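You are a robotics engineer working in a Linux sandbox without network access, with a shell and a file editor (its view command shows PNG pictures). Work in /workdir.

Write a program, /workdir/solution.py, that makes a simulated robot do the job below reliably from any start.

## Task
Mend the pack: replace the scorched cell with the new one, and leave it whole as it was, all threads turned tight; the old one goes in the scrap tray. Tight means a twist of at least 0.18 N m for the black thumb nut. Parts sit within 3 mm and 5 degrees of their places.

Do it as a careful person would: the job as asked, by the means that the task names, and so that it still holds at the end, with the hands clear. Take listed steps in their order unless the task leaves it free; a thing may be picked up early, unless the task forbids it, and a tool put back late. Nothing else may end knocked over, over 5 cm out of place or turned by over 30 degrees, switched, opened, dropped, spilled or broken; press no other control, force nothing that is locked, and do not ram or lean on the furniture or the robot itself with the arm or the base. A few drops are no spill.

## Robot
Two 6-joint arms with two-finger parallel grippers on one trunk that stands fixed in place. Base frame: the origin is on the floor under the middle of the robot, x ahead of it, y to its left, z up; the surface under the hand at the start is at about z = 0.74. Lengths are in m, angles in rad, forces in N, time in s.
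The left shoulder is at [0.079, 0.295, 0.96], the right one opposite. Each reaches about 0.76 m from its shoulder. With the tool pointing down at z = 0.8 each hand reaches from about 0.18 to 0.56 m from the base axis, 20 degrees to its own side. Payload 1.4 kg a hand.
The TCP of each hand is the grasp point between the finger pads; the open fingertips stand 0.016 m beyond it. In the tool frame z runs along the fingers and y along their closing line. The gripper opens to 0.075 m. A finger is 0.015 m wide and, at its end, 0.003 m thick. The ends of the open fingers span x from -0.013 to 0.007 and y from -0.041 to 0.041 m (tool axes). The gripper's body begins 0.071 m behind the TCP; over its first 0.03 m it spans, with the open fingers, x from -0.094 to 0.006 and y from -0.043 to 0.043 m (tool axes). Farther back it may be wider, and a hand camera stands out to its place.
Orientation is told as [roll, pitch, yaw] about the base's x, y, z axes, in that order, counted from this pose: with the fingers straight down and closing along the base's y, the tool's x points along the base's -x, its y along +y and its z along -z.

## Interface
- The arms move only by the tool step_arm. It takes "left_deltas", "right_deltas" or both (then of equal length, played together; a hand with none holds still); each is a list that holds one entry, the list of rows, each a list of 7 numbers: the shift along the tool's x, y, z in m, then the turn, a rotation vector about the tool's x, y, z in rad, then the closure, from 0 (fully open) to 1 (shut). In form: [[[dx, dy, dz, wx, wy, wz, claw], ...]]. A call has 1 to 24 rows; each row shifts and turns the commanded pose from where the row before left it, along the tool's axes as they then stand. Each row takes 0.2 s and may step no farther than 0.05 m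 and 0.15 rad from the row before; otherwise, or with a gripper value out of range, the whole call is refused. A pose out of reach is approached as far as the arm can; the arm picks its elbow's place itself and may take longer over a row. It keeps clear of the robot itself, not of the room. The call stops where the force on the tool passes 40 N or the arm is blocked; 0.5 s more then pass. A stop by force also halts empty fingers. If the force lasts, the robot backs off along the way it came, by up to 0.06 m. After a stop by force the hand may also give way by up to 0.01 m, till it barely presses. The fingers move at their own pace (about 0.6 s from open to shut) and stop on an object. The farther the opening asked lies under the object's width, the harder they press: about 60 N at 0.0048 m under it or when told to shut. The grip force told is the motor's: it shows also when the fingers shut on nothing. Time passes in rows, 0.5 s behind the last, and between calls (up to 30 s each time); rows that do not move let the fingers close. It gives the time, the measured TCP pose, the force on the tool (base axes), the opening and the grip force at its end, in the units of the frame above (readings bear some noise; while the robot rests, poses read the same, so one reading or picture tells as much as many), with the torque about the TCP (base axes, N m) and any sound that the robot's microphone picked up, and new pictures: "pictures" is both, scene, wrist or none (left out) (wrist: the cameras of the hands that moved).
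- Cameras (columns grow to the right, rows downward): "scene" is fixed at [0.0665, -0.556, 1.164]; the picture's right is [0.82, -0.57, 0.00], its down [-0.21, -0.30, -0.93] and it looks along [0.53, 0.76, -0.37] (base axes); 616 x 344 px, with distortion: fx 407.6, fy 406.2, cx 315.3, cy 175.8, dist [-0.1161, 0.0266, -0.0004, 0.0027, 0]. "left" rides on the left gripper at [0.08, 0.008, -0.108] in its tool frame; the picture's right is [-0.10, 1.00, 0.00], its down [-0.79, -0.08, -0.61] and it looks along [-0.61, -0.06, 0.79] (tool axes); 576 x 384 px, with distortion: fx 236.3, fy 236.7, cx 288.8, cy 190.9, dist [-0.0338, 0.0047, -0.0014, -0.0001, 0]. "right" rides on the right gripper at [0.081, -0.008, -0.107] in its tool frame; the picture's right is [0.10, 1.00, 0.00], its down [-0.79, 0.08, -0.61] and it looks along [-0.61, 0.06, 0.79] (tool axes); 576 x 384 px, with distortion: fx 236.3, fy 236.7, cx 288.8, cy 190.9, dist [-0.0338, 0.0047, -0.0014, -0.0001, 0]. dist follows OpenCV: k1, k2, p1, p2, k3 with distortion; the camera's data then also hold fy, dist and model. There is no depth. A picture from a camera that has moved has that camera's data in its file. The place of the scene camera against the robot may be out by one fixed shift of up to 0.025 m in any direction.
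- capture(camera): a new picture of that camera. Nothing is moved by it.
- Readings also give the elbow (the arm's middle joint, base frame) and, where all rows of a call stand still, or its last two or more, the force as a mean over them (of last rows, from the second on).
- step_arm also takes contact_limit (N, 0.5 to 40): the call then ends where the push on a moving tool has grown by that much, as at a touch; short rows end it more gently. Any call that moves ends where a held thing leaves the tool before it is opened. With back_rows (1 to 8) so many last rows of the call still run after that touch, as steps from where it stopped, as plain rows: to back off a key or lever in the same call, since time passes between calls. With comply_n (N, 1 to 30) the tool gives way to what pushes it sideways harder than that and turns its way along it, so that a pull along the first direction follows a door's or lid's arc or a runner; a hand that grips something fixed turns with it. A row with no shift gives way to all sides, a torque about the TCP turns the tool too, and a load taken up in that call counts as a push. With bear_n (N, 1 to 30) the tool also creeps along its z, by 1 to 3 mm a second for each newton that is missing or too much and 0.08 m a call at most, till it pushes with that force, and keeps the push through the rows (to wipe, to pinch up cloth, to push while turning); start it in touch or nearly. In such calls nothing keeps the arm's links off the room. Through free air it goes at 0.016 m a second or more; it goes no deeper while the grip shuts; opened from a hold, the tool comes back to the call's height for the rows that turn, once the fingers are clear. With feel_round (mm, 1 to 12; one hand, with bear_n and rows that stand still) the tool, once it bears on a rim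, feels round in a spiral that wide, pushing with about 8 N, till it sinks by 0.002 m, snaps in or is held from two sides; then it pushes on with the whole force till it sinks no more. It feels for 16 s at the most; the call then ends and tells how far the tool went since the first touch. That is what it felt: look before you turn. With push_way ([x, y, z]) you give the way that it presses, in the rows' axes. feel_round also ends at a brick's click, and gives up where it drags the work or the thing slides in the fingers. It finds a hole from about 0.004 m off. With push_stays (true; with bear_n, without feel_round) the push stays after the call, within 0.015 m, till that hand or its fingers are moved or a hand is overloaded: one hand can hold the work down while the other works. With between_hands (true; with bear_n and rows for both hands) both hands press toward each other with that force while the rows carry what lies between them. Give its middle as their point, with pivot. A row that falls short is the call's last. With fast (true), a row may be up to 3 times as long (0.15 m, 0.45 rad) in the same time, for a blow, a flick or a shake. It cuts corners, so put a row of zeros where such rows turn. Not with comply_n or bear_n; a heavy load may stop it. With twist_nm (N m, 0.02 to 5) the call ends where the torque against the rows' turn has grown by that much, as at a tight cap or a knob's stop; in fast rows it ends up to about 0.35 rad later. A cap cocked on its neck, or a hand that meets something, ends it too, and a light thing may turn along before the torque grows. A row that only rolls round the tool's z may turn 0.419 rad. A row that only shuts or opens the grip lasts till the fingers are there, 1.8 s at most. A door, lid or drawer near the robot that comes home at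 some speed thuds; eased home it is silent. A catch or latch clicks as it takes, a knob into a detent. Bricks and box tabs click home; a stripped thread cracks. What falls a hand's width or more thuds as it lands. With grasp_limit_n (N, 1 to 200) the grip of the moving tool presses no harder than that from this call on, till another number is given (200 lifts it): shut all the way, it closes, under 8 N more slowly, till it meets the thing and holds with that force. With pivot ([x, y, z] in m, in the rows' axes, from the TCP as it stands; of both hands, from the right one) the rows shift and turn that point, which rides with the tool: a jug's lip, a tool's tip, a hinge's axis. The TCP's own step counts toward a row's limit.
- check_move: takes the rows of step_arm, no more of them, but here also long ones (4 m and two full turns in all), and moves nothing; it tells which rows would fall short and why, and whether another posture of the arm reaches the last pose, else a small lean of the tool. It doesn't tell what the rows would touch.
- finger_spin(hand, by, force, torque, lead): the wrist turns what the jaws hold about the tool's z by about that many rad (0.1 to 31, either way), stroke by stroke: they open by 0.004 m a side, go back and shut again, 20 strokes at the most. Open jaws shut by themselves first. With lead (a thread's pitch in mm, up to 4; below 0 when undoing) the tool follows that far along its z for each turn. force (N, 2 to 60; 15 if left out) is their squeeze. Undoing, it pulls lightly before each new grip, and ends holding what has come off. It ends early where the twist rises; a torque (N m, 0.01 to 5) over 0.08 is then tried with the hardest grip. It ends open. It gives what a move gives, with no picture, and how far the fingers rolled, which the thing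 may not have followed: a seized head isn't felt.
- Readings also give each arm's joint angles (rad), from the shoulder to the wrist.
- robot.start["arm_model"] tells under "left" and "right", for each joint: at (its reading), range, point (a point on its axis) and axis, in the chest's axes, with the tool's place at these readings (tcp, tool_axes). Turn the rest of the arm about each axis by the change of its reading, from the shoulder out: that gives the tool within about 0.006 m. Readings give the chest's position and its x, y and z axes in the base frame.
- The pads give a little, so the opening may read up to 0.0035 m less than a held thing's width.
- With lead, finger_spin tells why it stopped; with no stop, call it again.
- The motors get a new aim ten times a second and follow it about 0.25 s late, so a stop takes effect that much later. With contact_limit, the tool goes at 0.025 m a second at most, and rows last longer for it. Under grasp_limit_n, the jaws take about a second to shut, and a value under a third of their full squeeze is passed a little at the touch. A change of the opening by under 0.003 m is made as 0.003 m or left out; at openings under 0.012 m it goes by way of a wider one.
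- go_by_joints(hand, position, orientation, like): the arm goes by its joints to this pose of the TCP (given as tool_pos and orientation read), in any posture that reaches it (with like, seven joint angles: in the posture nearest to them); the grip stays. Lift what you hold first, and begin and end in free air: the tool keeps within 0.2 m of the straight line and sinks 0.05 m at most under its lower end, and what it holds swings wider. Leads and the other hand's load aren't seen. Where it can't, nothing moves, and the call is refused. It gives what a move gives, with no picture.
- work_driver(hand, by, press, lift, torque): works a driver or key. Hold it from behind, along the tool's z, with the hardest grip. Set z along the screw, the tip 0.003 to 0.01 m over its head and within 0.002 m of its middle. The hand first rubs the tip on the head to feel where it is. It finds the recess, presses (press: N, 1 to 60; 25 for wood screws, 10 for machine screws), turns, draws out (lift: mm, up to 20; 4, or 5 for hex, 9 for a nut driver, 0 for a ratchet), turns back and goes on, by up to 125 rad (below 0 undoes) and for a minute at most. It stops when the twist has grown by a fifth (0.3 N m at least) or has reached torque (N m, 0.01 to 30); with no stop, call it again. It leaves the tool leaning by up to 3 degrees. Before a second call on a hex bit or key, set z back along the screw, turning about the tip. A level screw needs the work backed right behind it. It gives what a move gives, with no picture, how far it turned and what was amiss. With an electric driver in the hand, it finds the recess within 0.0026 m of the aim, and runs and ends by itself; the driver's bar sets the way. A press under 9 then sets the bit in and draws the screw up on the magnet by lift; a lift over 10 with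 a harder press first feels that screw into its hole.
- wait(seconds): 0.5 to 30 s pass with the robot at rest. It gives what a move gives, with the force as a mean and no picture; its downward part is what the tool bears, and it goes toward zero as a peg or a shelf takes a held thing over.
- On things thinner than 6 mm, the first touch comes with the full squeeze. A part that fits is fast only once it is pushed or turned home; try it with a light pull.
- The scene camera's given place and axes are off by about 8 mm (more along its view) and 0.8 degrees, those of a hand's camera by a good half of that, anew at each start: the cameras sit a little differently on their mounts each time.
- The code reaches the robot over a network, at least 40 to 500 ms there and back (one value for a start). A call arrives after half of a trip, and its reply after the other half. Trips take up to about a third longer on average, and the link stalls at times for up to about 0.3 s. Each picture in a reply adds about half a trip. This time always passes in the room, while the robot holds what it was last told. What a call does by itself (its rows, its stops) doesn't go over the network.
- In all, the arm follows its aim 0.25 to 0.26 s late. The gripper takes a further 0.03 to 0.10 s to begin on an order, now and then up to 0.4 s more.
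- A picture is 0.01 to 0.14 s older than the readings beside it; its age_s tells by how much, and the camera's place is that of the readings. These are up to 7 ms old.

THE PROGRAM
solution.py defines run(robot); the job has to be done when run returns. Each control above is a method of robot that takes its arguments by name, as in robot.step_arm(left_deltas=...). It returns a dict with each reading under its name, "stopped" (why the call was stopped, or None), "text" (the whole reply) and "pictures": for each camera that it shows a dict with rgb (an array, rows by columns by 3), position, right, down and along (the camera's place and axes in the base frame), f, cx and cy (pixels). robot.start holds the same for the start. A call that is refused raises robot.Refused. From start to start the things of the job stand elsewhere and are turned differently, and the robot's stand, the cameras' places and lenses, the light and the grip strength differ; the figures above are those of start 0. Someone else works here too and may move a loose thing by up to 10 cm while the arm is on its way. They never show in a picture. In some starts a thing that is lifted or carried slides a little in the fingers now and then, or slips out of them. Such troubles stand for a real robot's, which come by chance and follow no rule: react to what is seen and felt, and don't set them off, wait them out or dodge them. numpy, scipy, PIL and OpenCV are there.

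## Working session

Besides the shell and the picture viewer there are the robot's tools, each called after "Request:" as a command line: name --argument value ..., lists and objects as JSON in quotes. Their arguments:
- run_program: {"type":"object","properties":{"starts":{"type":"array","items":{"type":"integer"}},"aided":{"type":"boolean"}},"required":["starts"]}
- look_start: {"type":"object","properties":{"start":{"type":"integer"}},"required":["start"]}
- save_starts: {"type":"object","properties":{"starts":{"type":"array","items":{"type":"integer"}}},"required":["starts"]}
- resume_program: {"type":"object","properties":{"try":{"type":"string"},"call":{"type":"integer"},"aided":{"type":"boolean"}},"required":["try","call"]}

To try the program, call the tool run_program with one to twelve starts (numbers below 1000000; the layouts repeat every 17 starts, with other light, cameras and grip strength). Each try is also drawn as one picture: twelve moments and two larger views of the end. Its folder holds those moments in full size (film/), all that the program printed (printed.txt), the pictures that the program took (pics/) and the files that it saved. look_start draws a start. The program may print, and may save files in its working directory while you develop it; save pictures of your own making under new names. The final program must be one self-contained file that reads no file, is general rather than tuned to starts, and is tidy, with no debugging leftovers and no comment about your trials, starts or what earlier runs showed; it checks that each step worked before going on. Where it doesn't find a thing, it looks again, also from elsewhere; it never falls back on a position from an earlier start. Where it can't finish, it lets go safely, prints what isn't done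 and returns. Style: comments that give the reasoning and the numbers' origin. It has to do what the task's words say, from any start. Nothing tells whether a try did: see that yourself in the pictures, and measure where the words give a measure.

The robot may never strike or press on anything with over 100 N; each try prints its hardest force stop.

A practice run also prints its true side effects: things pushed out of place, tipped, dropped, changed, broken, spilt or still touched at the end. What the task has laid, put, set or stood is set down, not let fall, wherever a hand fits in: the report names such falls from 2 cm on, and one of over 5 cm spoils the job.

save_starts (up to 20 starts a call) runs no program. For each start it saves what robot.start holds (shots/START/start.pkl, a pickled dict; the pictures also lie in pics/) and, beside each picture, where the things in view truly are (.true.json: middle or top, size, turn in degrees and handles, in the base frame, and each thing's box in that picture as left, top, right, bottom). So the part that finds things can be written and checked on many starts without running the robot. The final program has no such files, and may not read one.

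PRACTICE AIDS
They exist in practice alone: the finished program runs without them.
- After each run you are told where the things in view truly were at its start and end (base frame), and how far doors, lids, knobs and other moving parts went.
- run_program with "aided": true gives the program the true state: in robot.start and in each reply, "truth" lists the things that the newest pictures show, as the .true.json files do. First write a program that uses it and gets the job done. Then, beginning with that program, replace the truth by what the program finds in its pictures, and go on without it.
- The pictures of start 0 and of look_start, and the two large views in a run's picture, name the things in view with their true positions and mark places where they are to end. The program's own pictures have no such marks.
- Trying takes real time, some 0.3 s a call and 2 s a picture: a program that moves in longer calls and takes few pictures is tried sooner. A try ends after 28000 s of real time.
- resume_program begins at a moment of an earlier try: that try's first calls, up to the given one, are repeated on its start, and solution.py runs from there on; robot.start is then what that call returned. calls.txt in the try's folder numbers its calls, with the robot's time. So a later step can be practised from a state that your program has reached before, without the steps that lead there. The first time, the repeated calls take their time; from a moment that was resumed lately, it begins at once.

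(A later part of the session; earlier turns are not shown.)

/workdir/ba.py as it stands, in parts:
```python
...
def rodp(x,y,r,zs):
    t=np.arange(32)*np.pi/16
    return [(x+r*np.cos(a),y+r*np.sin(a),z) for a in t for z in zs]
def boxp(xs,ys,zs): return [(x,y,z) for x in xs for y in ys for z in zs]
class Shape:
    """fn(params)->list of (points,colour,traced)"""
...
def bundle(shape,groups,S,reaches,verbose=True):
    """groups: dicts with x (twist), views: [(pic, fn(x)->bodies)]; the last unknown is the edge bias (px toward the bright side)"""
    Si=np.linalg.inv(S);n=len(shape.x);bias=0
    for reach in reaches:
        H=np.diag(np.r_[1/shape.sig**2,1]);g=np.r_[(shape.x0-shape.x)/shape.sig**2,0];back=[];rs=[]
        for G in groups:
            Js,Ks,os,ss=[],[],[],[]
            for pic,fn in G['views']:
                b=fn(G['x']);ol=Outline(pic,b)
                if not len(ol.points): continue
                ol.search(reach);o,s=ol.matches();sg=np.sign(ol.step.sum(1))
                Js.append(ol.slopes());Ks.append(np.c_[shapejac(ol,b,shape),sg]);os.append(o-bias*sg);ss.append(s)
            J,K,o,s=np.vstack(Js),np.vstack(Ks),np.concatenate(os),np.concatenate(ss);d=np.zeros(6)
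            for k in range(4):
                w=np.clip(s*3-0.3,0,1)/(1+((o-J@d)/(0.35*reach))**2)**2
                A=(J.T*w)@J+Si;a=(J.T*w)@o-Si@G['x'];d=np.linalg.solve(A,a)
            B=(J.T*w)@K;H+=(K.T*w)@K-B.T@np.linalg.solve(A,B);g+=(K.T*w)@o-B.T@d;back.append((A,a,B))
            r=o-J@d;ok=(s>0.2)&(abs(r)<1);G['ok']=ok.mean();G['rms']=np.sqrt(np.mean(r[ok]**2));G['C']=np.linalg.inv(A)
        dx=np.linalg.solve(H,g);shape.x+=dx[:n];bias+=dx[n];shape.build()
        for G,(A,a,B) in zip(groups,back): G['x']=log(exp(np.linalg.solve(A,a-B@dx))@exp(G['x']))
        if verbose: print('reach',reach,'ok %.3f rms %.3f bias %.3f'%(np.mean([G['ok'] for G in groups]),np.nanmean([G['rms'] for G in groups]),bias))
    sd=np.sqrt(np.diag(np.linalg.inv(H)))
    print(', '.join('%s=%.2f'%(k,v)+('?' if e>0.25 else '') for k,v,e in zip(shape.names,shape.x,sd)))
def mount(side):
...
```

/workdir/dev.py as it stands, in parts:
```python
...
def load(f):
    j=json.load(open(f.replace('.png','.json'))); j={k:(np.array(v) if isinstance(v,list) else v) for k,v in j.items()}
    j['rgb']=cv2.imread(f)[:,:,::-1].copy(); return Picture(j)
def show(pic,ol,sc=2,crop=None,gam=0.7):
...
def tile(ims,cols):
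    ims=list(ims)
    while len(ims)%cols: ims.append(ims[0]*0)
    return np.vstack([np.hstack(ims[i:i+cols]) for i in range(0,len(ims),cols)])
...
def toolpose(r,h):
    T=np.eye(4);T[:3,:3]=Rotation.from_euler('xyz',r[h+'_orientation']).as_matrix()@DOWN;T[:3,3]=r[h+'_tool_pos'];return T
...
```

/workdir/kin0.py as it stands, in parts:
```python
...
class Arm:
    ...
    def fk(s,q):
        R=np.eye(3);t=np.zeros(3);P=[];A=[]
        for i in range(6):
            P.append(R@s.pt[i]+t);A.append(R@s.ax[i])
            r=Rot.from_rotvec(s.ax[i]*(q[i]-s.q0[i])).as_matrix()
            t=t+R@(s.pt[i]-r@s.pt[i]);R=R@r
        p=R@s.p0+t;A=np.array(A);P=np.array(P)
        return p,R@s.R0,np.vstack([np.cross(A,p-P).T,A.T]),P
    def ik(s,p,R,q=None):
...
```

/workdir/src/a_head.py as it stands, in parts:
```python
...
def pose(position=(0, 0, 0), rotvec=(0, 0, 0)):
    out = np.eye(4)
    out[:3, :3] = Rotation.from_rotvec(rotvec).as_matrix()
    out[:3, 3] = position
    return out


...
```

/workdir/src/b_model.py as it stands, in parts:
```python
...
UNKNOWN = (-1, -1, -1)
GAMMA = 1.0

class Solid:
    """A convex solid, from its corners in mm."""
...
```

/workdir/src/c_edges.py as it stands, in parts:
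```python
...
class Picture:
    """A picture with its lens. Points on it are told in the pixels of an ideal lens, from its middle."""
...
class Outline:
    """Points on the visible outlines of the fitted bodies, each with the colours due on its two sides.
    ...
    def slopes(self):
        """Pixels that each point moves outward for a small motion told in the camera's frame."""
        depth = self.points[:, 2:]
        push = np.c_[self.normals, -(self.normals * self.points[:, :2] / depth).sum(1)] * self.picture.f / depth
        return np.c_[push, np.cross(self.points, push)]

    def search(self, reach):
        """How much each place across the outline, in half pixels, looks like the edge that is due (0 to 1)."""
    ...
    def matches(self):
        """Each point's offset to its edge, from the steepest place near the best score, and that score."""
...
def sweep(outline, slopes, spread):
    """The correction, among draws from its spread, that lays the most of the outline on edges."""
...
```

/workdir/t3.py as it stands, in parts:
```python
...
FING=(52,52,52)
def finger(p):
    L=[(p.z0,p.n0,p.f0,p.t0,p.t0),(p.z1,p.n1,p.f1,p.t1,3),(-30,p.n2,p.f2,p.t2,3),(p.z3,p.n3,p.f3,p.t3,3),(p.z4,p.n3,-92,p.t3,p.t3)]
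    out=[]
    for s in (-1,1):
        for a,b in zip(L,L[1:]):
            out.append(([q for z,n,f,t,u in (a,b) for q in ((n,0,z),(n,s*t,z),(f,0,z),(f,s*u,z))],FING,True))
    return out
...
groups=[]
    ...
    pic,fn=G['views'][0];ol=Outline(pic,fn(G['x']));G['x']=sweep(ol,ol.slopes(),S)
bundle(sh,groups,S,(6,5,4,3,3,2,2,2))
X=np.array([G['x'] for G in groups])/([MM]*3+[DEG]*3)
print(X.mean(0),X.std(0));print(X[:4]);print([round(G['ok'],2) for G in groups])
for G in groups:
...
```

View /workdir/v/a.png

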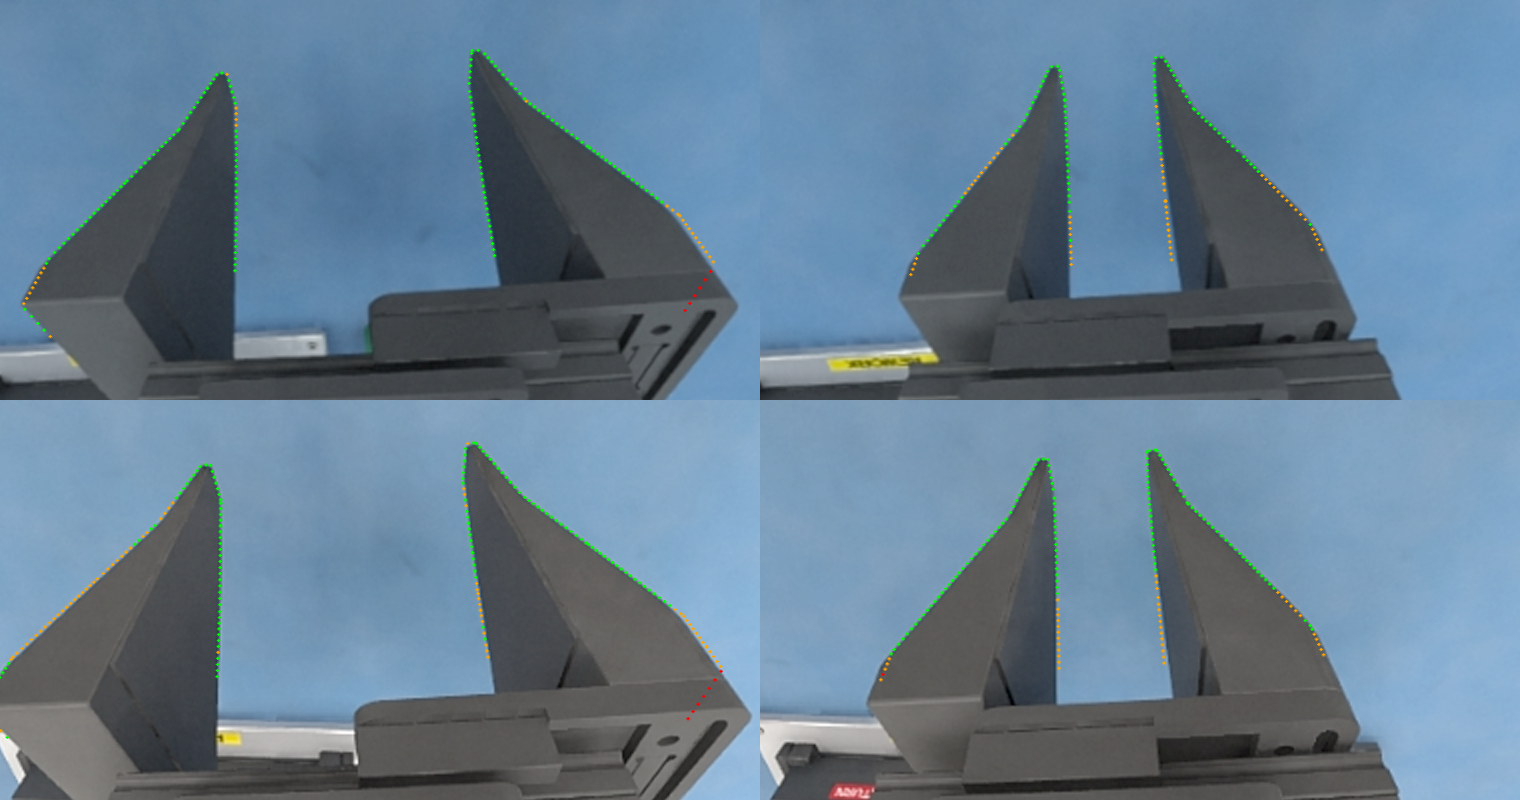

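```bash
cd /workdir; python3 - <<'E'
s=open('t3.py').read()
a=s.index('def finger');b=s.index('BODY=')
s=s[:a]+'''GAMMA=float(sys.argv[1])
def finger(p):
    out=[]
    for s,k in ((-1,'a'),(1,'b')):
        g=lambda n:getattr(p,n)+getattr(p,n+k,0)
        L=[(p.z0,p.n0,g('f0'),g('t0'),g('i0')),(g('z1'),7,g('f1'),g('t1'),g('i1')),(-30,7,g('f2'),g('t2'),g('i2')),(g('z3'),7,g('f3'),g('t3'),g('i3')),(p.z4,7,-92,g('t3'),g('i3'))]
        for a,b in zip(L,L[1:]):
            out.append(([q for z,n,f,t,i in (a,b) for q in ((n,s*i,z),(n,s*t,z),(f,s*i,z),(f,s*(i+2),z))],FING,True))
    return out
par=dict(z0=16,n0=7,f0=-4,t0=3,z1=-10,f1=-30,t1=7,f2=-52,t2=15,z3=-51,f3=-84,t3=22.5,z4=-61,i0=0,i1=0,i2=0,i3=0)
sig={'*':3,'z0':0.01,'n0':0.01,'f2':.5,'f3':.5,'f1':.5}
if len(sys.argv)>2:
  for n in 't0 t1 t2 t3 z1 z3 i0 i1 i2 i3'.split(): par[n+'b']=0;sig[n+'b']=1
sh=Shape(finger,par,sig)
'''+s[b:]
s=s.replace("print([round(G['ok'],2) for G in groups])","").replace("(6,5,4,3,3,2,2,2))","(6,5,4,3,3,2,2,2,2),False);print(np.mean([G['ok'] for G in groups]),np.mean([G['rms'] for G in groups]),np.mean([G['rms'] for G in groups[:4]]))")
open('t3.py','w').write(s)
s=open('ba.py').read()
s=s.replace("print(', '.join(","print('bias %.3f'%bias,', '.join(")
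open('ba.py','w').write(s)
E
python3 t3.py 1 & python3 t3.py 2.2 > o2; wait; cat o2;  python3 t3.py 2.2 b
```

```text
bias -0.313 z0=16.00, n0=7.00, f0=-5.38, t0=2.77, z1=-11.15, f1=-28.76?, t1=7.63, f2=-51.31?, t2=15.49, z3=-48.97, f3=-84.00?, t3=23.26, z4=-62.40, i0=-0.26, i1=0.48, i2=3.07, i3=0.92
0.7360694067373965 0.2186741220820757 0.31890995108671066
[ 0.287  0.427  0.157 -0.044 -0.049 -0.009] [2.104 2.88  5.508 0.214 0.178 0.24 ]
[[-0.631  1.935 -4.59  -0.394  0.058  0.101]
 [ 3.864 -0.261  1.01   0.013 -0.15  -0.064]
 [ 1.47  -1.211 -4.488  0.273 -0.585  0.257]
 [-1.904  5.343  5.868 -0.002  0.494 -0.312]]
shots/0left [-0.53   2.071 -4.674 -0.288  0.007  0.12 ]
shots/1left [ 3.705 -0.712  1.077 -0.054  0.075 -0.172]
shots/11left [ 0.547 -1.23  -4.355  0.174 -0.195  0.095]
shots/4left [-0.584  5.12   5.352 -0.032  0.022 -0.072]
bias -0.025 z0=16.00, n0=7.00, f0=-5.33, t0=2.77, z1=-11.09, f1=-28.88?, t1=7.59, f2=-51.35?, t2=15.47, z3=-48.97, f3=-84.00?, t3=23.24, z4=-62.37, i0=-0.23, i1=0.51, i2=3.06, i3=0.95
0.7334434574618922 0.21785944930743004 0.31822360638779423
[ 0.284  0.393  0.169 -0.047 -0.048 -0.011] [2.102 2.872 5.506 0.211 0.174 0.238]
[[-0.589  1.904 -4.553 -0.397  0.041  0.107]
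 [ 3.884 -0.347  1.105 -0.006 -0.161 -0.073]
 [ 1.429 -1.185 -4.615  0.252 -0.565  0.26 ]
 [-1.914  5.384  5.77  -0.002  0.499 -0.315]]
shots/0left [-0.544  1.972 -4.623 -0.306  0.012  0.123]
shots/1left [ 3.739 -0.737  1.214 -0.031  0.062 -0.166]
shots/11left [ 0.475 -1.197 -4.439  0.165 -0.163  0.109]
shots/4left [-0.674  5.073  5.306 -0.056  0.058 -0.075]
bias -0.072 z0=16.00, n0=7.00, f0=-5.34, t0=2.79, z1=-10.94, f1=-28.90?, t1=7.50, f2=-51.33?, t2=15.39, z3=-48.97, f3=-84.00?, t3=23.15, z4=-62.41, i0=-0.26, i1=0.50, i2=3.00, i3=1.23?, t0b=0.02?, t1b=0.17?, t2b=0.17?, t3b=0.20?, z1b=-0.21?, z3b=-0.03, i0b=-0.01?, i1b=-0.00?, i2b=0.03?, i3b=-0.08?
0.7351876715002662 0.217955819080499 0.3179139150368847
[ 0.119  0.38   0.165 -0.044  0.01   0.02 ] [2.101 2.876 5.518 0.214 0.177 0.239]
[[-0.826  1.899 -4.555 -0.39   0.131  0.135]
 [ 3.67  -0.313  1.088  0.018 -0.083 -0.047]
 [ 1.225 -1.187 -4.588  0.265 -0.488  0.295]
 [-2.14   5.365  5.818  0.005  0.583 -0.291]]
shots/0left [-0.72   1.995 -4.621 -0.288  0.074  0.153]
shots/1left [ 3.602 -0.707  1.195 -0.008  0.11  -0.132]
shots/11left [ 0.36  -1.167 -4.448  0.187 -0.123  0.15 ]
shots/4left [-0.793  5.073  5.358 -0.038  0.103 -0.029]
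```

```bash
cd /workdir; sed -i 's/^GAMMA = 1.0/GAMMA = 2.2/' src/b_model.py; cat t3.py | sed '/^cv2.imwrite/d' > t4.py; cat >> t4.py <<'E'
for G in groups[:4]:
    print(G['n'])
    for pic,fn in G['views']:
        b=fn(G['x']);ol=Outline(pic,b);ol.search(3);o,s=ol.matches();J=ol.slopes()
        ydir=b[0][1][:3,1];c=J[:,:3]@ydir;left=ol.solids<4
        K=np.c_[c*left,c*~left,J[:,:3]@b[0][1][:3,2]]*MM;w=(s>0.2)&(abs(o)<1.5)
        d=np.linalg.lstsq(K[w],o[w],rcond=None)[0];print('  w %.1f'%(np.linalg.norm(b[0][1][:3,3]-b[1][1][:3,3])*1e3),d,np.std((o-K@d)[w]))
E
python3 t4.py 2.2 | tail -28
```

```text
runs/004_start0
  w 75.0 [-0.109 -0.182 -0.167] 0.22029399763866353
  w 48.0 [-0.014  0.048 -0.175] 0.22345558006709493
  w 29.1 [0.071 0.    0.   ] 0.2796403750619149
  w 10.9 [-0.062  0.066  0.075] 0.2782766715806407
  w 0.0 [ 0.167 -0.172  0.219] 0.5138008173555834
  w 74.4 [ 0.026  0.135 -0.029] 0.21694751025279957
runs/004_start1
  w 75.0 [-0.082 -0.129 -0.051] 0.2070785984707082
  w 48.0 [-0.074 -0.03   0.016] 0.19198265459185127
  w 29.0 [0.247 0.345 0.074] 0.2307087835813182
  w 11.1 [-0.015 -0.063 -0.235] 0.27486136568803826
  w 0.0 [ 0.043 -0.208 -0.647] 0.6454433153004144
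  w 75.0 [-0.005  0.071  0.033] 0.24274403310809536
runs/004_start11
  w 75.0 [ 0.257  0.178 -0.28 ] 0.2797298424560703
  w 48.0 [-0.132 -0.009 -0.127] 0.22769936365545815
  w 29.1 [0.029 0.117 0.016] 0.2502000402203804
  w 11.1 [-0.008 -0.008  0.074] 0.22392616367095639
  w 0.0 [ 0.004 -0.12  -0.016] 0.5502654454032936
  w 74.7 [-0.175 -0.19  -0.245] 0.1788192484509076
runs/004_start4
  w 74.9 [ 0.278  0.224 -0.143] 0.24780894808952622
  w 48.0 [ 0.05   0.081 -0.085] 0.22919108124077264
  w 29.0 [-0.027  0.132 -0.191] 0.22836660416095197
  w 11.0 [-0.321 -0.108 -0.196] 0.2441229124696581
  w 0.0 [ 0.543 -0.21  -0.672] 0.4036335834410825
  w 74.9 [-0.166 -0.172 -0.001] 0.25369713166994295
```

```bash
cd /workdir; cat >> dev.py <<'E'
PROFILE=((16,-5.3,2.8,-0.2),(-11,-29,7.6,0.5),(-30,-51,15.5,3.0),(-49,-84,23.2,1.0),(-62,-92,23.2,1.0))
def finger(side,colour,grow=0):
    return [Solid([(x,side*y,z+grow) for z,far,outer,inner in pair for x,y in ((7+grow,inner-grow),(7+grow,outer+grow),(far,inner-grow),(far,inner+2+grow))],colour) for pair in zip(PROFILE,PROFILE[1:])]
FINGERS={s:finger(s,(52,52,52)) for s in(-1,1)};MASKS={s:finger(s,UNKNOWN,0.8) for s in(-1,1)}
PALM=[box((-94,12),(-62,62),(-100,-61),UNKNOWN)]
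SKY=[box((-5000,5000),(-5000,5000),(1000,1010),BLUE,False)]
def handmask(M,w): return [(MASKS[s],inv(M)@pose((0,s*w/2,0)),None) for s in(-1,1)]+[(PALM,inv(M),None)]
def fitmount(r,side):
    pic=Picture(r['pictures'][side]);M=inv(toolpose(r,side))@pic.read;w=r[side+'_grip_width']/2
    S=np.diag([0.003,0.003,0.006]+[0.3*DEG]*3)**2
    mk=lambda x:Outline(pic,[(FINGERS[s],exp(x)@inv(M)@pose((0,s*w,0)),0) for s in(-1,1)]+[(PALM,exp(x)@inv(M),None),(SKY,np.eye(4),None)])
    ol=mk(np.zeros(6));x=sweep(ol,ol.slopes(),S)
    for reach in (5,3,2,2):
        ol=mk(x); ol.search(reach); off,s=ol.matches(); J=ol.slopes(); d=np.zeros(6)
        for k in range(6):
            w_=np.clip(s*3-0.3,0,1)/(1+((off-J@d)/(0.35*reach))**2)**2
            H=(J.T*w_)@J+np.linalg.inv(S); d=np.linalg.solve(H,(J.T*w_)@off-np.linalg.solve(S,x))
        x=log(exp(d)@exp(x))
    return M@inv(exp(x))
E
cat > t5.py <<'E'
exec(open('ba.py').read())
BRASS=(130,100,45)
def pack(p):
    o=[(boxp((p.px0,p.px1),(-p.py,p.py),(0,p.pz0))+boxp((p.px0+p.ch,p.px1-p.ch),(-p.py+p.ch,p.py-p.ch),(p.pz,)),STEEL,True),
       (boxp((p.yx0,p.yx1),(-p.yy,p.yy),(p.pz,p.pz+.1)),YELLOW,True),
       (boxp((-p.bx,p.bx),(-p.by,p.by),(p.pz,p.bz)),BLACK,True),
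       (boxp((-p.bx-.1,-p.bx),(p.ry0,p.ry1),(p.rz0,p.rz1)),(150,50,55),True),
       (boxp((-p.bx-.1,-p.bx),(p.wy0,p.wy1),(p.wz0,p.wz1)),GREY,True)]
    for a in(-1,1):
        for b in(-1,1):
            o.append((boxp((a*22.5,a*p.k1x),(b*p.k1y0,b*p.k1y1),(p.pz,p.kz0))+boxp((a*p.k1xt,a*p.k1x),(b*p.k1y0,b*p.k1y1),(p.kz,)),BLACK,True))
            o.append((boxp((a*p.k2x0,a*p.k2x1),(b*98.5,b*p.k2y),(p.pz,p.kz0))+boxp((a*p.k2x0,a*p.k2x1),(b*p.k2yt,b*p.k2y),(p.kz,)),BLACK,True))
        o.append((rodp(0,a*87,p.pr,(p.bz,77)),BLACK,True))
        o.append((rodp(0,a*p.ny,p.cr,(96,p.nz0)),BRASS,True))
        o.append((rodp(0,a*p.ny,p.nr,(p.nz0,p.nz1)),BLACK,True))
    o.append((boxp((-p.cx,p.cx),(-p.cy,p.cy),(p.cz0,96)),GREY,True))
    o.append(([(x,y,z) for x,y in ((p.tx0,p.ty-p.tw),(p.tx0,p.ty+p.tw),(p.tx1,p.ty)) for z in (96,96.1)],(60,60,50),False))
    o.append(([(x,y,z) for x,y in ((p.ux0,p.ty-p.uw),(p.ux0,p.ty+p.uw),(p.ux1,p.ty)) for z in (96,96.2)],YELLOW,True))
    for y in(-60,-30,0,30,60): o.append((rodp(0,y,p.r,(p.bz,77)),BROWN if y==-30 else GREEN,True))
    return o
par=dict(px0=-48,px1=48,py=127,pz0=6,pz=8,ch=1.5,yx0=-44.6,yx1=-34.2,yy=35,bx=22,by=98,bz=40,ry0=-63.5,ry1=-26.5,rz0=29.5,rz1=39.4,wy0=19.5,wy1=71,wz0=29.5,wz1=38.7,
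 k1x=31,k1y0=84,k1y1=98,kz0=15,kz=18,k1xt=25,k2x0=8,k2x1=24,k2y=107,k2yt=101,pr=5,ny=87,cr=9,nz0=100,nr=14,nz1=112,cx=24,cy=102,cz0=71,tx0=-12.3,tx1=12.6,ty=-31.6,tw=13,ux0=-10.8,ux1=9.6,uw=10.5,r=13)
sh=Shape(pack,par,{'*':2,'cy':0.01,'ny':0.1})
groups=[];S=np.diag([0.008]*3+[2.5*DEG]*3)**2
for d in sorted(glob.glob('runs/004_*')):
    st,logs=pickle.load(open(d+'/log.pkl','rb'));M=fitmount(logs[1],'left')
    b=[t for t in st['truth'] if 'base' in t['name']][0];P=pose(b['centre'][:2]+[0.74])
    for r in logs[7:-3]+logs[-2:-1]:
        for side in r.get('pictures',{}):
            pic=Picture(r['pictures'][side]);hm=handmask(M if side=='left' else fitmount(st,'right'),r[side+'_grip_width'])
            def fn(x,T=inv(pic.read)@P,hm=hm): return [(BENCH+sh.solids,exp(x)@T,0)]+hm
            ol=Outline(pic,fn(np.zeros(6)),6)
            groups.append(dict(n=d,side=side,r={k:v for k,v in r.items() if k not in('pictures','truth')},M=M,read=pic.read,x=sweep(ol,ol.slopes(),S),views=[(pic,fn)]))
bundle(sh,groups,S,(6,5,4,3,3,2,2,2,2))
pickle.dump([{k:v for k,v in G.items() if k!='views'} for G in groups],open('cams.pkl','wb'))
print(np.sort([G['ok'] for G in groups])[:10])
cv2.imwrite('v/a.png',tile([show(p,Outline(p,f(G['x'])),2,(100,0,500,250)) for G in groups[3::40] for p,f in G['views']],2))
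E
time python3 t5.py
```

```text
reach 6 ok 0.713 rms 0.395 bias 0.244
reach 5 ok 0.772 rms 0.244 bias 0.255
reach 4 ok 0.780 rms 0.245 bias 0.235
reach 3 ok 0.788 rms 0.237 bias 0.208
reach 3 ok 0.787 rms 0.233 bias 0.195
reach 2 ok 0.787 rms 0.228 bias 0.160
reach 2 ok 0.786 rms 0.225 bias 0.145
reach 2 ok 0.785 rms 0.222 bias 0.141
reach 2 ok 0.786 rms 0.219 bias 0.141
bias 0.141 px0=-46.94, px1=47.18, py=127.35, pz0=7.30, pz=8.33, ch=1.75?, yx0=-45.26, yx1=-33.90, yy=35.05, bx=21.93, by=98.05, bz=41.27, ry0=-63.33, ry1=-27.14, rz0=29.87, rz1=38.36, wy0=19.88, wy1=70.05, wz0=29.21, wz1=38.85, k1x=30.17, k1y0=84.99, k1y1=102.59?, kz0=15.27?, kz=19.07, k1xt=24.20?, k2x0=8.95, k2x1=30.03, k2y=106.25, k2yt=99.62?, pr=5.97, ny=87.06, cr=8.13?, nz0=101.20, nr=14.19, nz1=111.82, cx=23.74, cy=102.00, cz0=71.17, tx0=-12.30?, tx1=12.60?, ty=-32.17, tw=13.00?, ux0=-10.06, ux1=8.77, uw=9.77, r=13.19
[0.521 0.58  0.586 0.6   0.606 0.619 0.628 0.641 0.641 0.643]
real	0m51.535s
user	1m40.428s
sys	0m0.983s
```

View /workdir/v/a.png

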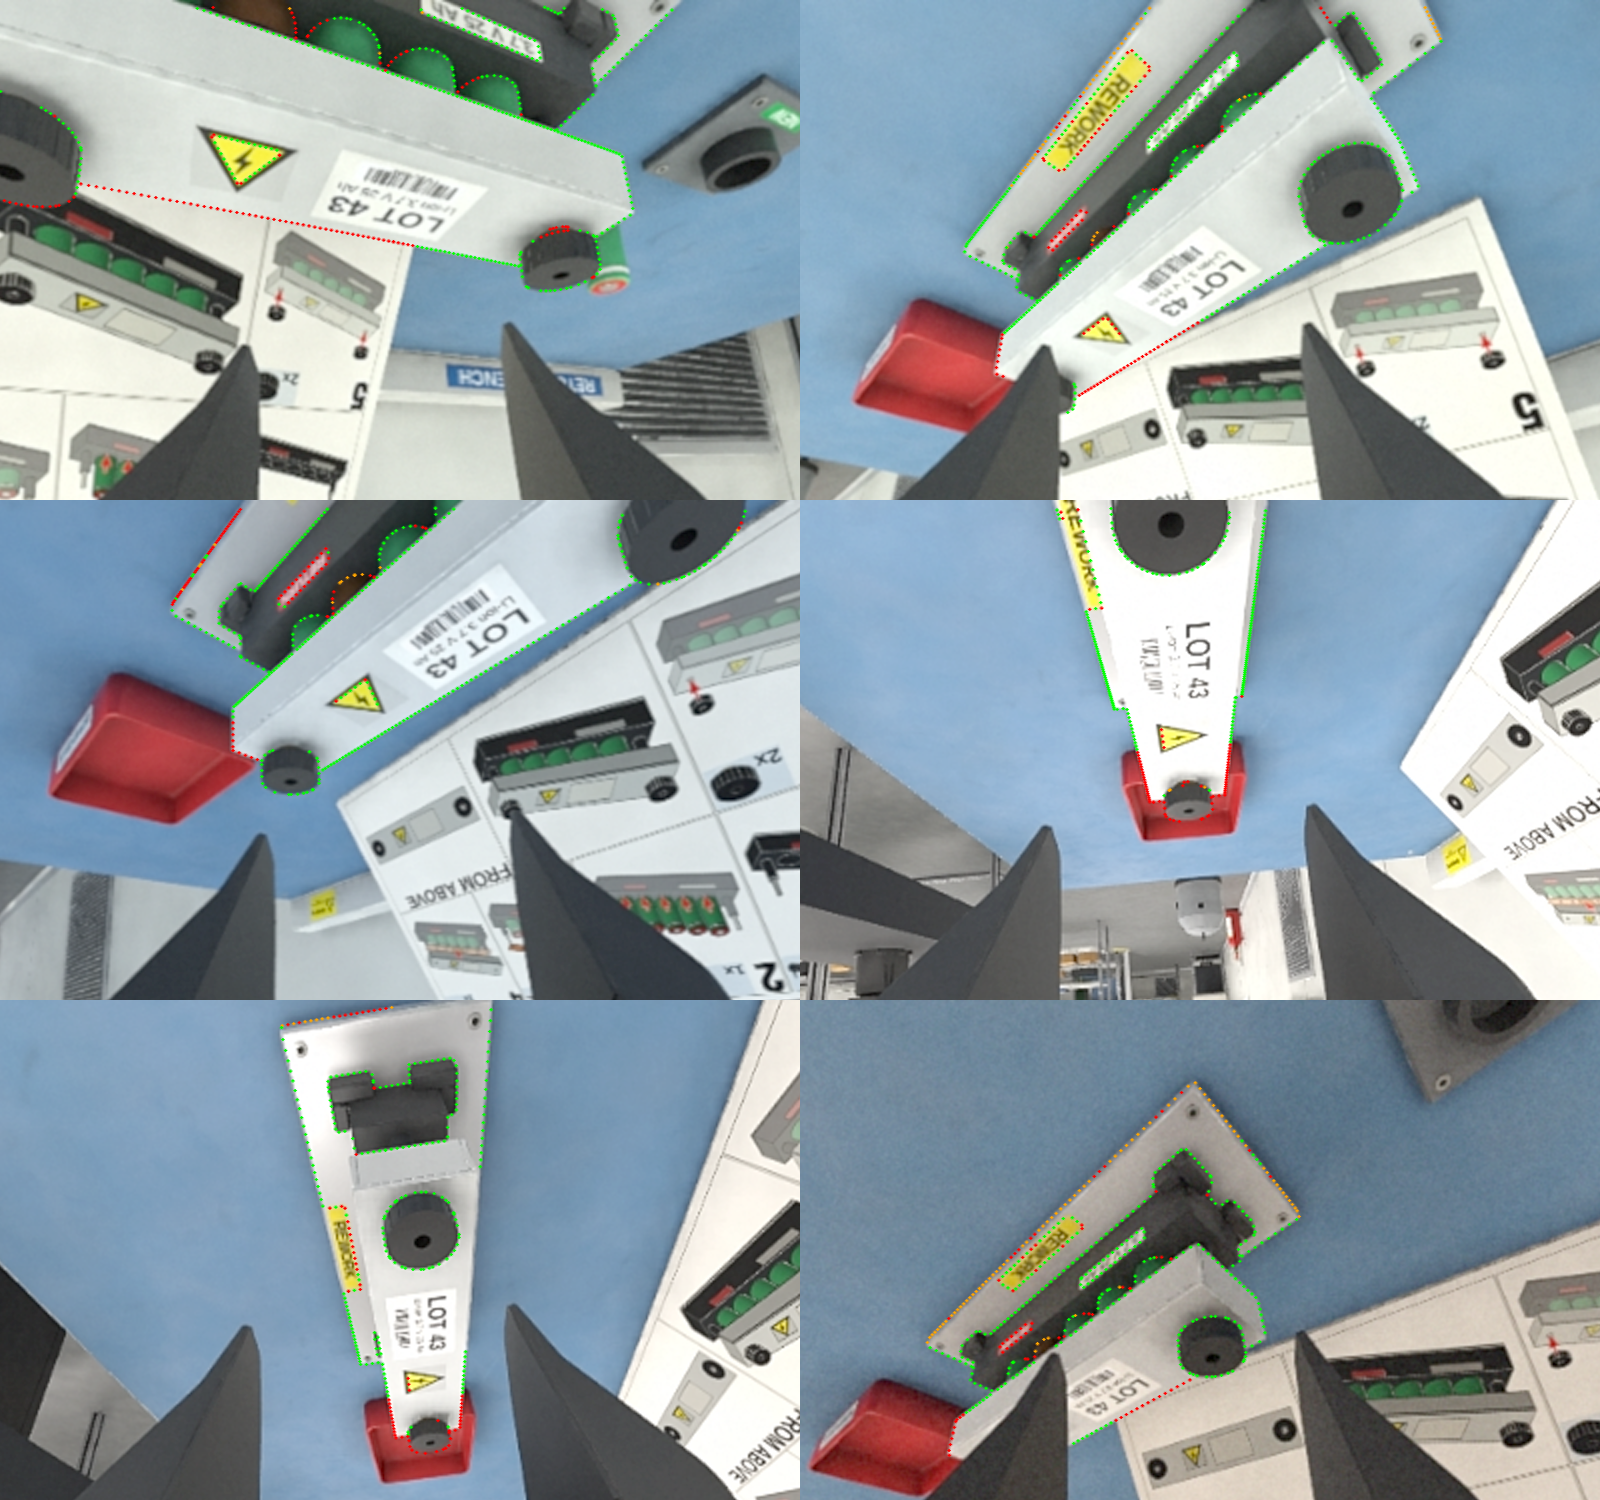

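```bash
cd /workdir; cat > t6.py <<'E'
exec(open('dev.py').read())
import kin0
Gs=[G for G in pickle.load(open('cams.pkl','rb')) if G['side']=='left']
import matplotlib; matplotlib.use('Agg')
E
python3 t6.py 2>&1 | tail -1; cat > t6.py <<'E'
exec(open('dev.py').read())
import kin0
Gs=[G for G in pickle.load(open('cams.pkl','rb')) if G['side']=='left']
for d in sorted({G['n'] for G in Gs}):
    st,_=pickle.load(open(d+'/log.pkl','rb'));A=kin0.Arm(st['arm_model']['left'],np.array([0,0,0.96]))
    Q,E,Js,Cs,F=[],[],[],[],[]
    for G in Gs:
        if G['n']!=d: continue
        q=np.array(G['r']['left_joint angles'])[[0,1,3,4,5,6]];p,R,J,P=A.fk(q)
        Tr=toolpose(G['r'],'left');cam=G['read']@inv(exp(G['x']));Tt=cam@inv(G['M'])
        e=np.r_[Tt[:3,3]-Tr[:3,3],Rotation.from_matrix(Tt[:3,:3]@Tr[:3,:3].T).as_rotvec()]
        F.append(np.r_[p-Tr[:3,3],Rotation.from_matrix(R@Tr[:3,:3].T).as_rotvec()])
        Q.append(q);E.append(e);Js.append(J)
    Q,E,Js,F=map(np.array,(Q,E,Js,F));u=np.array([MM]*3+[DEG]*3)
    print(d,'fk-read',F.mean(0)/u,F.std(0)/u)
    print(' err mean',E.mean(0)/u,'std',E.std(0)/u)
    dq=np.array([np.linalg.solve(J,e) for J,e in zip(Js,E)])/DEG
    print(' dq mean',dq.mean(0),'std',dq.std(0))
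    X=np.c_[np.ones(len(Q)),Q-Q.mean(0)];c=np.linalg.lstsq(X,dq,rcond=None)[0];print(' lin resid',(dq-X@c).std(0));print(c[1:].T.round(1))
    if d.endswith('t11'):
        for q,x,e in list(zip(Q,dq,E))[:24]:print(q.round(2),x.round(2),(e/u).round(1))
E
python3 t6.py
```

```text
ModuleNotFoundError: No module named 'matplotlib'
runs/004_start0 fk-read [ 0.005 -0.005 -0.054  0.004  0.001  0.   ] [0.25  0.283 0.318 0.045 0.07  0.054]
 err mean [-1.016  1.888  0.089 -0.317  0.74   1.948] std [1.187 1.38  0.791 0.431 0.644 0.209]
 dq mean [-0.256  0.168 -0.452  0.842  0.115  1.897] std [0.175 0.294 0.54  0.319 0.179 0.172]
 lin resid [0.118 0.142 0.237 0.171 0.119 0.092]
[[-0.4 -1.2 -1.  -0.2  0.5 -0.3]
 [-1.1  1.4 -0.3 -0.3  0.2 -0.2]
 [ 2.4 -1.9  1.   0.7 -0.3  0.3]
 [-1.3  0.6 -1.1 -1.  -0.2 -0.2]
 [ 0.6 -0.3 -0.3  0.2 -0.2 -0.1]
 [-0.4 -0.8 -0.7 -0.2  0.2 -0.2]]
runs/004_start1 fk-read [-0.049  0.038  0.01   0.011  0.013  0.013] [0.265 0.274 0.276 0.047 0.062 0.062]
 err mean [-0.854 -2.685  3.931  0.547 -2.555  2.764] std [1.351 1.769 2.158 0.61  0.848 0.218]
 dq mean [ 1.071 -2.193  2.802 -2.717  2.569  3.373] std [0.251 0.667 1.063 0.843 0.194 0.179]
 lin resid [0.159 0.591 0.788 0.634 0.143 0.149]
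[[ 0.9 -1.1 -0.7 -0.4  1.2 -0.3]
 [ 0.7  4.3  4.1  1.1 -2.4  0.7]
 [-0.5 -4.8 -6.5 -2.   3.4 -1.2]
 [-0.4  2.4  3.2  0.3 -1.5  0.8]
 [ 0.2 -0.5 -0.8 -0.9 -0.1  0.1]
 [ 0.2  0.2  0.2  0.2  0.7 -0.3]]
runs/004_start11 fk-read [ 0.018  0.032  0.003  0.002 -0.001  0.005] [0.208 0.303 0.306 0.045 0.059 0.056]
 err mean [-3.979 -3.284  7.763 -3.596 -3.171  4.929] std [1.986 2.515 2.814 1.099 1.324 0.577]
 dq mean [-0.178 -4.788  6.037 -5.872 -0.909  5.585] std [0.363 0.367 1.072 0.891 0.338 0.329]
 lin resid [0.135 0.201 0.319 0.232 0.166 0.167]
[[ 2.3 -0.8 -0.3  0.   0.1 -0. ]
 [ 1.3 -1.5  1.6  1.4 -0.8  0.4]
 [-1.7  7.6 -2.5 -2.6  1.  -0.7]
 [ 0.2 -6.3  0.2  0.8 -0.   0.5]
 [ 1.2 -0.4 -0.7 -0.6 -0.4  0.2]
 [ 2.3 -0.2  0.2  0.5 -0.3  0. ]]
[0.51 0.35 1.73 0.56 1.78 0.38] [ 0.32 -4.28  4.71 -4.58 -0.47  6.08] [-4.1 -6.9 10.5 -5.5 -3.2  4.7]
[0.39 0.54 1.37 1.07 1.71 0.7 ] [ 0.12 -4.76  6.16 -5.78 -0.53  5.86] [-0.2 -6.3  5.6 -3.3 -4.3  5.5]
[ 0.47  0.83  1.    1.09  1.57 -0.04] [ 0.04 -6.17  9.98 -8.36 -0.51  5.95] [-3.1 -5.6  5.  -3.7 -3.2  5.6]
[0.29 0.23 2.   0.3  1.88 0.4 ] [ 0.1  -4.72  4.96 -4.67 -0.57  5.53] [-4.2 -5.1 11.6 -5.1 -4.8  3.9]
[0.29 0.21 2.04 0.28 1.88 0.4 ] [-0.16 -4.7   4.69 -4.41 -0.71  5.44] [-3.4 -3.8 12.1 -5.1 -4.8  4. ]
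[0.31 0.22 2.01 0.29 1.89 0.42] [-0.13 -4.79  4.87 -4.58 -0.69  5.47] [-3.6 -3.8 12.4 -5.3 -4.8  4. ]
[ 0.48  0.42  1.54  0.77  1.42 -0.33] [ 0.2  -4.64  5.64 -5.74 -0.52  6.  ] [-5.4 -5.4  9.2 -4.3 -2.1  5. ]
[0.53 0.33 1.8  0.48 1.86 0.43] [ 0.32 -4.25  4.57 -4.41 -0.5   5.85] [-4.2 -6.5 11.  -5.7 -3.3  4.3]
[0.45 0.34 1.69 0.69 1.65 0.18] [ 0.43 -4.57  5.17 -5.18 -0.31  6.05] [-4.2 -7.5  9.2 -4.7 -3.4  4.9]
[ 0.09  0.65  1.21  1.25  0.94 -1.53] [-0.58 -5.56  8.34 -7.56 -1.15  5.47] [-4.9  1.5  4.9 -1.4 -1.5  5. ]
[ 0.11  0.66  1.18  1.26  0.94 -1.52] [-0.85 -5.58  8.54 -7.64 -1.34  5.25] [-4.4  3.1  4.8 -1.7 -1.4  5.1]
[ 0.1   0.66  1.19  1.26  0.94 -1.52] [-0.61 -5.52  8.49 -7.66 -1.41  5.39] [-4.8  1.   4.6 -1.7 -1.4  4.9]
[ 0.32  0.34  1.89  0.29  1.56 -0.  ] [-0.08 -4.75  5.58 -5.46 -0.68  5.42] [-5.8 -3.9 12.5 -5.  -3.2  4.1]
[ 0.42  0.36  1.83  0.44  1.17 -0.61] [-0.   -4.66  5.58 -5.78 -0.62  5.78] [-7.3 -2.3 11.4 -4.  -1.1  4.3]
[ 0.44  0.47  1.65  0.52  1.17 -0.61] [-0.11 -4.61  5.98 -6.13 -0.66  5.84] [-6.6 -1.7 11.1 -3.9 -0.9  4.5]
[ 0.38  0.56  1.32  0.95  1.4  -0.5 ] [ 0.07 -4.92  6.72 -6.44 -0.89  5.72] [-4.8 -5.5  7.3 -3.7 -2.4  5. ]
[ 0.38  0.55  1.33  0.96  1.4  -0.5 ] [ 0.06 -4.7   6.49 -6.36 -0.97  5.73] [-4.5 -5.8  6.4 -3.7 -2.3  5. ]
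[ 0.36  0.55  1.33  0.96  1.4  -0.51] [ 0.08 -4.69  6.45 -6.26 -0.75  5.83] [-4.5 -5.4  6.3 -3.5 -2.4  5.2]
[ 0.22  0.6   1.33  1.08  1.38 -0.95] [-0.59 -5.27  7.29 -7.   -1.16  5.58] [-3.6 -0.7  5.5 -2.7 -3.4  5.9]
[ 0.19  0.47  1.58  0.96  1.37 -0.98] [-0.39 -4.55  5.8  -5.91 -1.12  5.4 ] [-4.  -2.2  4.8 -2.5 -3.2  5.5]
[ 0.07  0.62  1.25  1.3   1.02 -1.63] [-0.75 -5.32  7.69 -7.04 -1.37  5.12] [-4.2  2.1  4.7 -1.4 -1.9  5.2]
[ 0.49  0.42  1.6   0.73  1.31 -0.56] [ 0.09 -4.56  5.67 -5.85 -0.85  5.91] [-6.1 -4.5  8.8 -4.1 -1.5  4.9]
[ 0.49  0.41  1.62  0.73  1.31 -0.56] [ 0.12 -4.42  5.4  -5.65 -0.65  5.99] [-5.8 -4.3  8.7 -3.9 -1.5  5. ]
[ 0.48  0.39  1.64  0.73  1.31 -0.56] [ 0.34 -4.49  5.45 -5.73 -0.55  6.16] [-6.6 -5.5  8.6 -3.9 -1.5  5. ]
runs/004_start4 fk-read [-0.026 -0.058  0.019  0.009  0.001 -0.01 ] [0.276 0.299 0.319 0.048 0.073 0.059]
 err mean [-1.849 -3.233  5.357 -0.417 -2.87  -0.407] std [1.17  1.518 1.157 0.386 0.144 0.171]
 dq mean [ 0.8   -2.986  3.911 -3.707  0.94   0.112] std [0.217 0.361 0.877 0.584 0.184 0.159]
 lin resid [0.103 0.199 0.357 0.244 0.115 0.089]
[[ 1.4 -0.7 -0.1  0.1 -0.2  0.1]
 [ 1.5 -0.4  2.   1.   0.2 -0.2]
 [-2.2  2.9 -3.6 -2.2 -0.6  0.4]
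 [ 1.3 -4.7  0.5  1.1  0.9 -0.4]
 [ 0.5 -0.9 -1.1 -0.7 -0.1  0. ]
 [ 1.  -0.7 -0.3  0.3  0.2 -0.1]]
```

```bash
cd /workdir; cat > t6.py <<'E'
exec(open('dev.py').read())
import kin0
from scipy.optimize import least_squares
Gs=[G for G in pickle.load(open('cams.pkl','rb')) if G['side']=='left']
u=np.array([MM]*3+[DEG]*3)
for d in sorted({G['n'] for G in Gs}):
    st,_=pickle.load(open(d+'/log.pkl','rb'));A=kin0.Arm(st['arm_model']['left'],np.array([0,0,0.96]))
    g=[G for G in Gs if G['n']==d]
    Q=np.array([np.array(G['r']['left_joint angles'])[[0,1,3,4,5,6]] for G in g])
    Q=np.array([A.ik(toolpose(G['r'],'left')[:3,3],toolpose(G['r'],'left')[:3,:3],q)[0] for G,q in zip(g,Q)])
    Tt=[G['read']@inv(exp(G['x']))@inv(G['M']) for G in g]
    def tau(q):
        p,R,J,P=A.fk(q);ax=J[3:].T;ms=[(1,(P[1]+P[2])/2,1),(1,(P[2]+P[3])/2,2),(0.6,P[4],3),(0.8,P[5]+0.03*R[:,2],5)]
        return np.array([sum(m*np.cross(c-P[j],[0,0,-9.8])@ax[j] for m,c,k in ms if k>=j) for j in range(6)])
    TA=np.array([tau(q) for q in Q]);SG=np.sign(np.diff(Q,axis=0,prepend=Q[:1]))
    def res(x,use):
        x=x*use;r=[]
        for q,T,t,sg in zip(Q,Tt,TA,SG):
            p,R,_,_=A.fk(q+x[:6]*DEG+x[6:12]*DEG*t*0.3+x[24:30]*DEG*sg*.2+x[30:36]*DEG*(q-Q.mean(0)));F=np.eye(4);F[:3,:3]=R;F[:3,3]=p
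            F=exp(x[12:18]*u*[1,1,1,.2,.2,.2])@F@exp(x[18:24]*u*[1,1,1,.2,.2,.2]);r.append(np.r_[T[:3,3]-F[:3,3],Rotation.from_matrix(T[:3,:3]@F[:3,:3].T).as_rotvec()]/u/[.5,.5,.5,.15,.15,.15])
        return np.r_[np.ravel(r),x/3]
    print(d)
    for name,use in (('off',[1,0,0,0,0,0]),('off+sag',[1,1,0,0,0,0]),('off+sag+tool',[1,1,0,1,0,0]),('+base',[1,1,1,1,0,0]),('+lash',[1,1,1,1,1,0]),('+scale',[1,1,1,1,1,1])):
        use=np.repeat(use,6);s=least_squares(res,np.zeros(36),args=(use,),loss='soft_l1',max_nfev=6)
        r=s.fun[:-36].reshape(-1,6)*[.5,.5,.5,.15,.15,.15];print('  %-13s'%name,(1.48*np.median(abs(r),0)).round(2),s.x[use>0].round(1) if name in('off+sag','+lash') else '')
E
OMP_NUM_THREADS=1 python3 t6.py
```

```text
runs/004_start0
  off           [0.85 1.53 0.71 0.18 0.19 0.22] 
  off+sag       [0.61 1.38 0.59 0.17 0.16 0.27] [-0.3  0.2 -0.4  0.4  0.1  2.  -0.  -0.   0.1  1.8  0.4 -0. ]
  off+sag+tool  [0.8  0.92 0.65 0.14 0.15 0.16] 
  +base         [0.59 0.83 0.61 0.15 0.19 0.2 ] 
  +lash         [0.31 0.84 0.44 0.1  0.08 0.13] [-0.2 -0.6  0.4 -0.1  0.3  2.  -0.   0.1  0.2  1.2  0.7  0.   1.1  1.2  0.1  0.2 -0.  -0.8 -0.9  0.1 -1.5  1.1 -0.  -0.4 -0.6 -0.1  0.  -0.1 -0.5 -0.5]
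  +scale        [0.34 0.92 0.46 0.12 0.1  0.15] 
runs/004_start1
  off           [1.74 1.64 1.23 0.15 1.54 0.21] 
  off+sag       [1.45 1.76 1.39 0.34 2.47 2.78] [ 0.6 -0.3  0.1 -0.3  1.1  1.2 -0.  -0.1  0.1 -0.1  0.  -0. ]
  off+sag+tool  [1.34 1.74 1.38 0.38 2.43 2.71] 
  +base         [1.25 1.41 0.94 0.33 2.21 2.5 ] 
  +lash         [1.27 1.45 0.98 0.33 2.21 2.51] [ 0.2 -0.2 -0.  -0.4  0.9  1.  -0.  -0.  -0.1 -0.1  0.  -0.  -0.2 -0.1 -0.   0.5 -0.7  0.1  0.1 -0.2 -0.  -0.2 -0.1 -0.2  0.   0.1  0.  -0.  -0.1  0. ]
  +scale        [1.29 1.38 0.77 0.29 2.29 2.51] 
runs/004_start11
  off           [2.1  2.15 3.15 1.87 0.73 0.83] 
  off+sag       [3.55 2.66 6.24 2.8  2.94 5.67] [ 0.  -0.4  0.3 -0.6 -0.9  1.6 -0.  -0.7  0.4 -0.2  0.  -0. ]
  off+sag+tool  [3.26 2.65 6.09 2.88 2.88 5.65] 
  +base         [2.23 2.2  5.12 3.03 2.55 5.72] 
  +lash         [2.28 2.1  4.98 3.03 2.59 5.7 ] [ 0.  -0.3  0.1 -0.6 -0.8  1.4 -0.  -0.5  0.2 -0.2 -0.  -0.  -0.3 -0.1 -0.1 -0.1 -0.9  0.3  0.1 -0.3  0.  -0.1 -0.2 -0.2  0.1  0.1 -0.1  0.  -0.   0. ]
  +scale        [2.43 2.   4.23 3.03 2.66 5.83] 
runs/004_start4
  off           [1.3  1.27 1.24 0.17 0.94 0.14] 
  off+sag       [1.02 1.32 2.24 0.17 1.92 0.17] [ 0.7 -0.5  0.4 -1.2  0.5  0.1  0.  -0.4  0.6 -0.2  0.1 -0. ]
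  off+sag+tool  [0.88 1.29 2.25 0.19 1.82 0.17] 
  +base         [0.75 0.79 1.12 0.19 1.52 0.16] 
  +lash         [0.79 0.82 0.98 0.16 1.53 0.15] [ 0.6 -0.2  0.  -1.1  0.4 -0.   0.  -0.1  0.1 -0.2  0.   0.  -0.3  0.1 -0.2 -0.3 -1.   0.2  0.3 -0.1  0.  -0.1 -0.3  0.  -0.1  0.1 -0.  -0.1 -0.1 -0. ]
  +scale        [0.48 0.7  0.72 0.15 1.61 0.16] 
```

```bash
cd /workdir; python3 - <<'E'
s=open('t6.py').read()
s=s.replace("s=least_squares(res,np.zeros(36),args=(use,),loss='soft_l1',max_nfev=6)","s=gn(res,use)")
s=s.replace("Gs=[","""def gn(res,use):
    x=np.zeros(36)
    for it in range(4):
        r=res(x,use);J=np.array([(res(x+np.eye(36)[k]*1e-3,use)-r)/1e-3 if use[k] else np.r_[0*r[:-36],np.eye(36)[k]] for k in range(36)]).T
        w=1/np.sqrt(1+(r/2)**2) if it>1 else np.ones(len(r));w[-36:]=1
        x=x-np.linalg.solve((J.T*w)@J,(J.T*w)@r)
    return type('S',(),dict(x=x,fun=res(x,use)))
Gs=[""").replace("('off+sag','+lash')","('off+sag','+scale')")
open('t6.py','w').write(s)
E
OMP_NUM_THREADS=1 python3 t6.py
```

```text
runs/004_start0
  off           [0.71 1.4  0.77 0.14 0.22 0.14] 
  off+sag       [0.61 1.45 0.62 0.15 0.19 0.12] [-0.3  0.2  0.2  0.3  0.1  1.9  0.  -0.  -0.3  2.4  0.9 -0. ]
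  off+sag+tool  [0.45 1.26 0.68 0.14 0.09 0.11] 
  +base         [0.29 1.14 0.48 0.09 0.07 0.12] 
  +lash         [0.29 0.88 0.34 0.1  0.07 0.12] 
  +scale        [0.27 0.85 0.37 0.1  0.07 0.11] [-0.9 -0.6  1.6  0.   0.1  2.2  0.   0.2 -0.7  2.4 -1.2  0.   5.7  3.4 -2.8  0.2 -2.5 -5.  -1.1  0.2 -1.8  0.7 -0.2 -0.5 -0.5 -0.1 -0.  -0.1 -0.4 -0.3 -0.2  0.   0.3  0.3 -0.5 -0. ]
runs/004_start1
  off           [1.02 2.05 1.78 0.22 0.18 0.21] 
  off+sag       [0.83 1.89 0.46 0.23 0.2  0.19] [ 1.1 -3.6  3.7 -2.9  2.6  3.3  0.   0.6 -0.8  2.2  2.5  0. ]
  off+sag+tool  [0.52 1.62 0.58 0.17 0.18 0.17] 
  +base         [0.41 1.   0.58 0.13 0.11 0.15] 
  +lash         [0.43 0.83 0.36 0.09 0.11 0.12] 
  +scale        [0.39 0.91 0.28 0.08 0.1  0.11] [ 0.2  0.2  0.6 -2.   2.2  2.7  0.  -0.  -0.3  1.5 -0.6  0.   0.5 -1.8 -2.5 -0.  -2.8 -0.9 -1.6  0.3 -2.5 -0.1 -1.4 -0.6 -0.3 -0.2 -0.  -0.  -0.6 -0.2  0.3  0.4 -0.   0.  -0.6 -0. ]
runs/004_start11
  off           [0.98 2.61 2.29 0.41 0.26 0.15] 
  off+sag       [0.97 2.53 0.45 0.4  0.34 0.15] [-0.1 -7.6  7.3 -6.1 -0.7  5.6  0.   1.2 -1.   1.7  1.1 -0. ]
  off+sag+tool  [0.78 2.45 0.45 0.16 0.23 0.14] 
  +base         [0.36 0.95 0.43 0.09 0.11 0.11] 
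  +lash         [0.35 0.64 0.3  0.08 0.1  0.11] 
  +scale        [0.34 0.64 0.32 0.07 0.1  0.11] [ 0.2 -1.1  2.1 -4.8 -1.1  5.1  0.   0.4 -0.9  2.4 -0.3  0.  -2.8  1.8  0.2 -0.1 -3.2  3.3 -0.7  0.2 -1.  -1.2 -1.5 -1.1 -0.3 -0.1  0.  -0.1 -0.1 -0.2 -0.1 -0.3 -0.2  0.1 -0.5 -0.1]
runs/004_start4
  off           [1.11 1.2  1.56 0.11 0.1  0.16] 
  off+sag       [0.92 1.19 0.39 0.17 0.21 0.14] [ 0.8 -4.5  2.9 -3.5  0.9  0.1  0.   0.6  0.4  0.2  2.2  0. ]
  off+sag+tool  [0.51 1.42 0.35 0.14 0.21 0.16] 
  +base         [0.34 1.03 0.38 0.11 0.06 0.14] 
  +lash         [0.3  0.68 0.3  0.1  0.07 0.12] 
  +scale        [0.31 0.7  0.29 0.1  0.07 0.14] [ 0.6  0.6 -0.4 -2.9  0.8 -0.3  0.  -0.2  0.3  1.2  0.3 -0.  -1.6 -0.9  1.3 -0.5 -2.3  1.3  0.1  0.  -0.7  0.9 -0.2  0.1 -0.4 -0.2 -0.  -0.1 -0.1 -0.2 -0.   0.5  0.1  0.1 -0.  -0.1]
```

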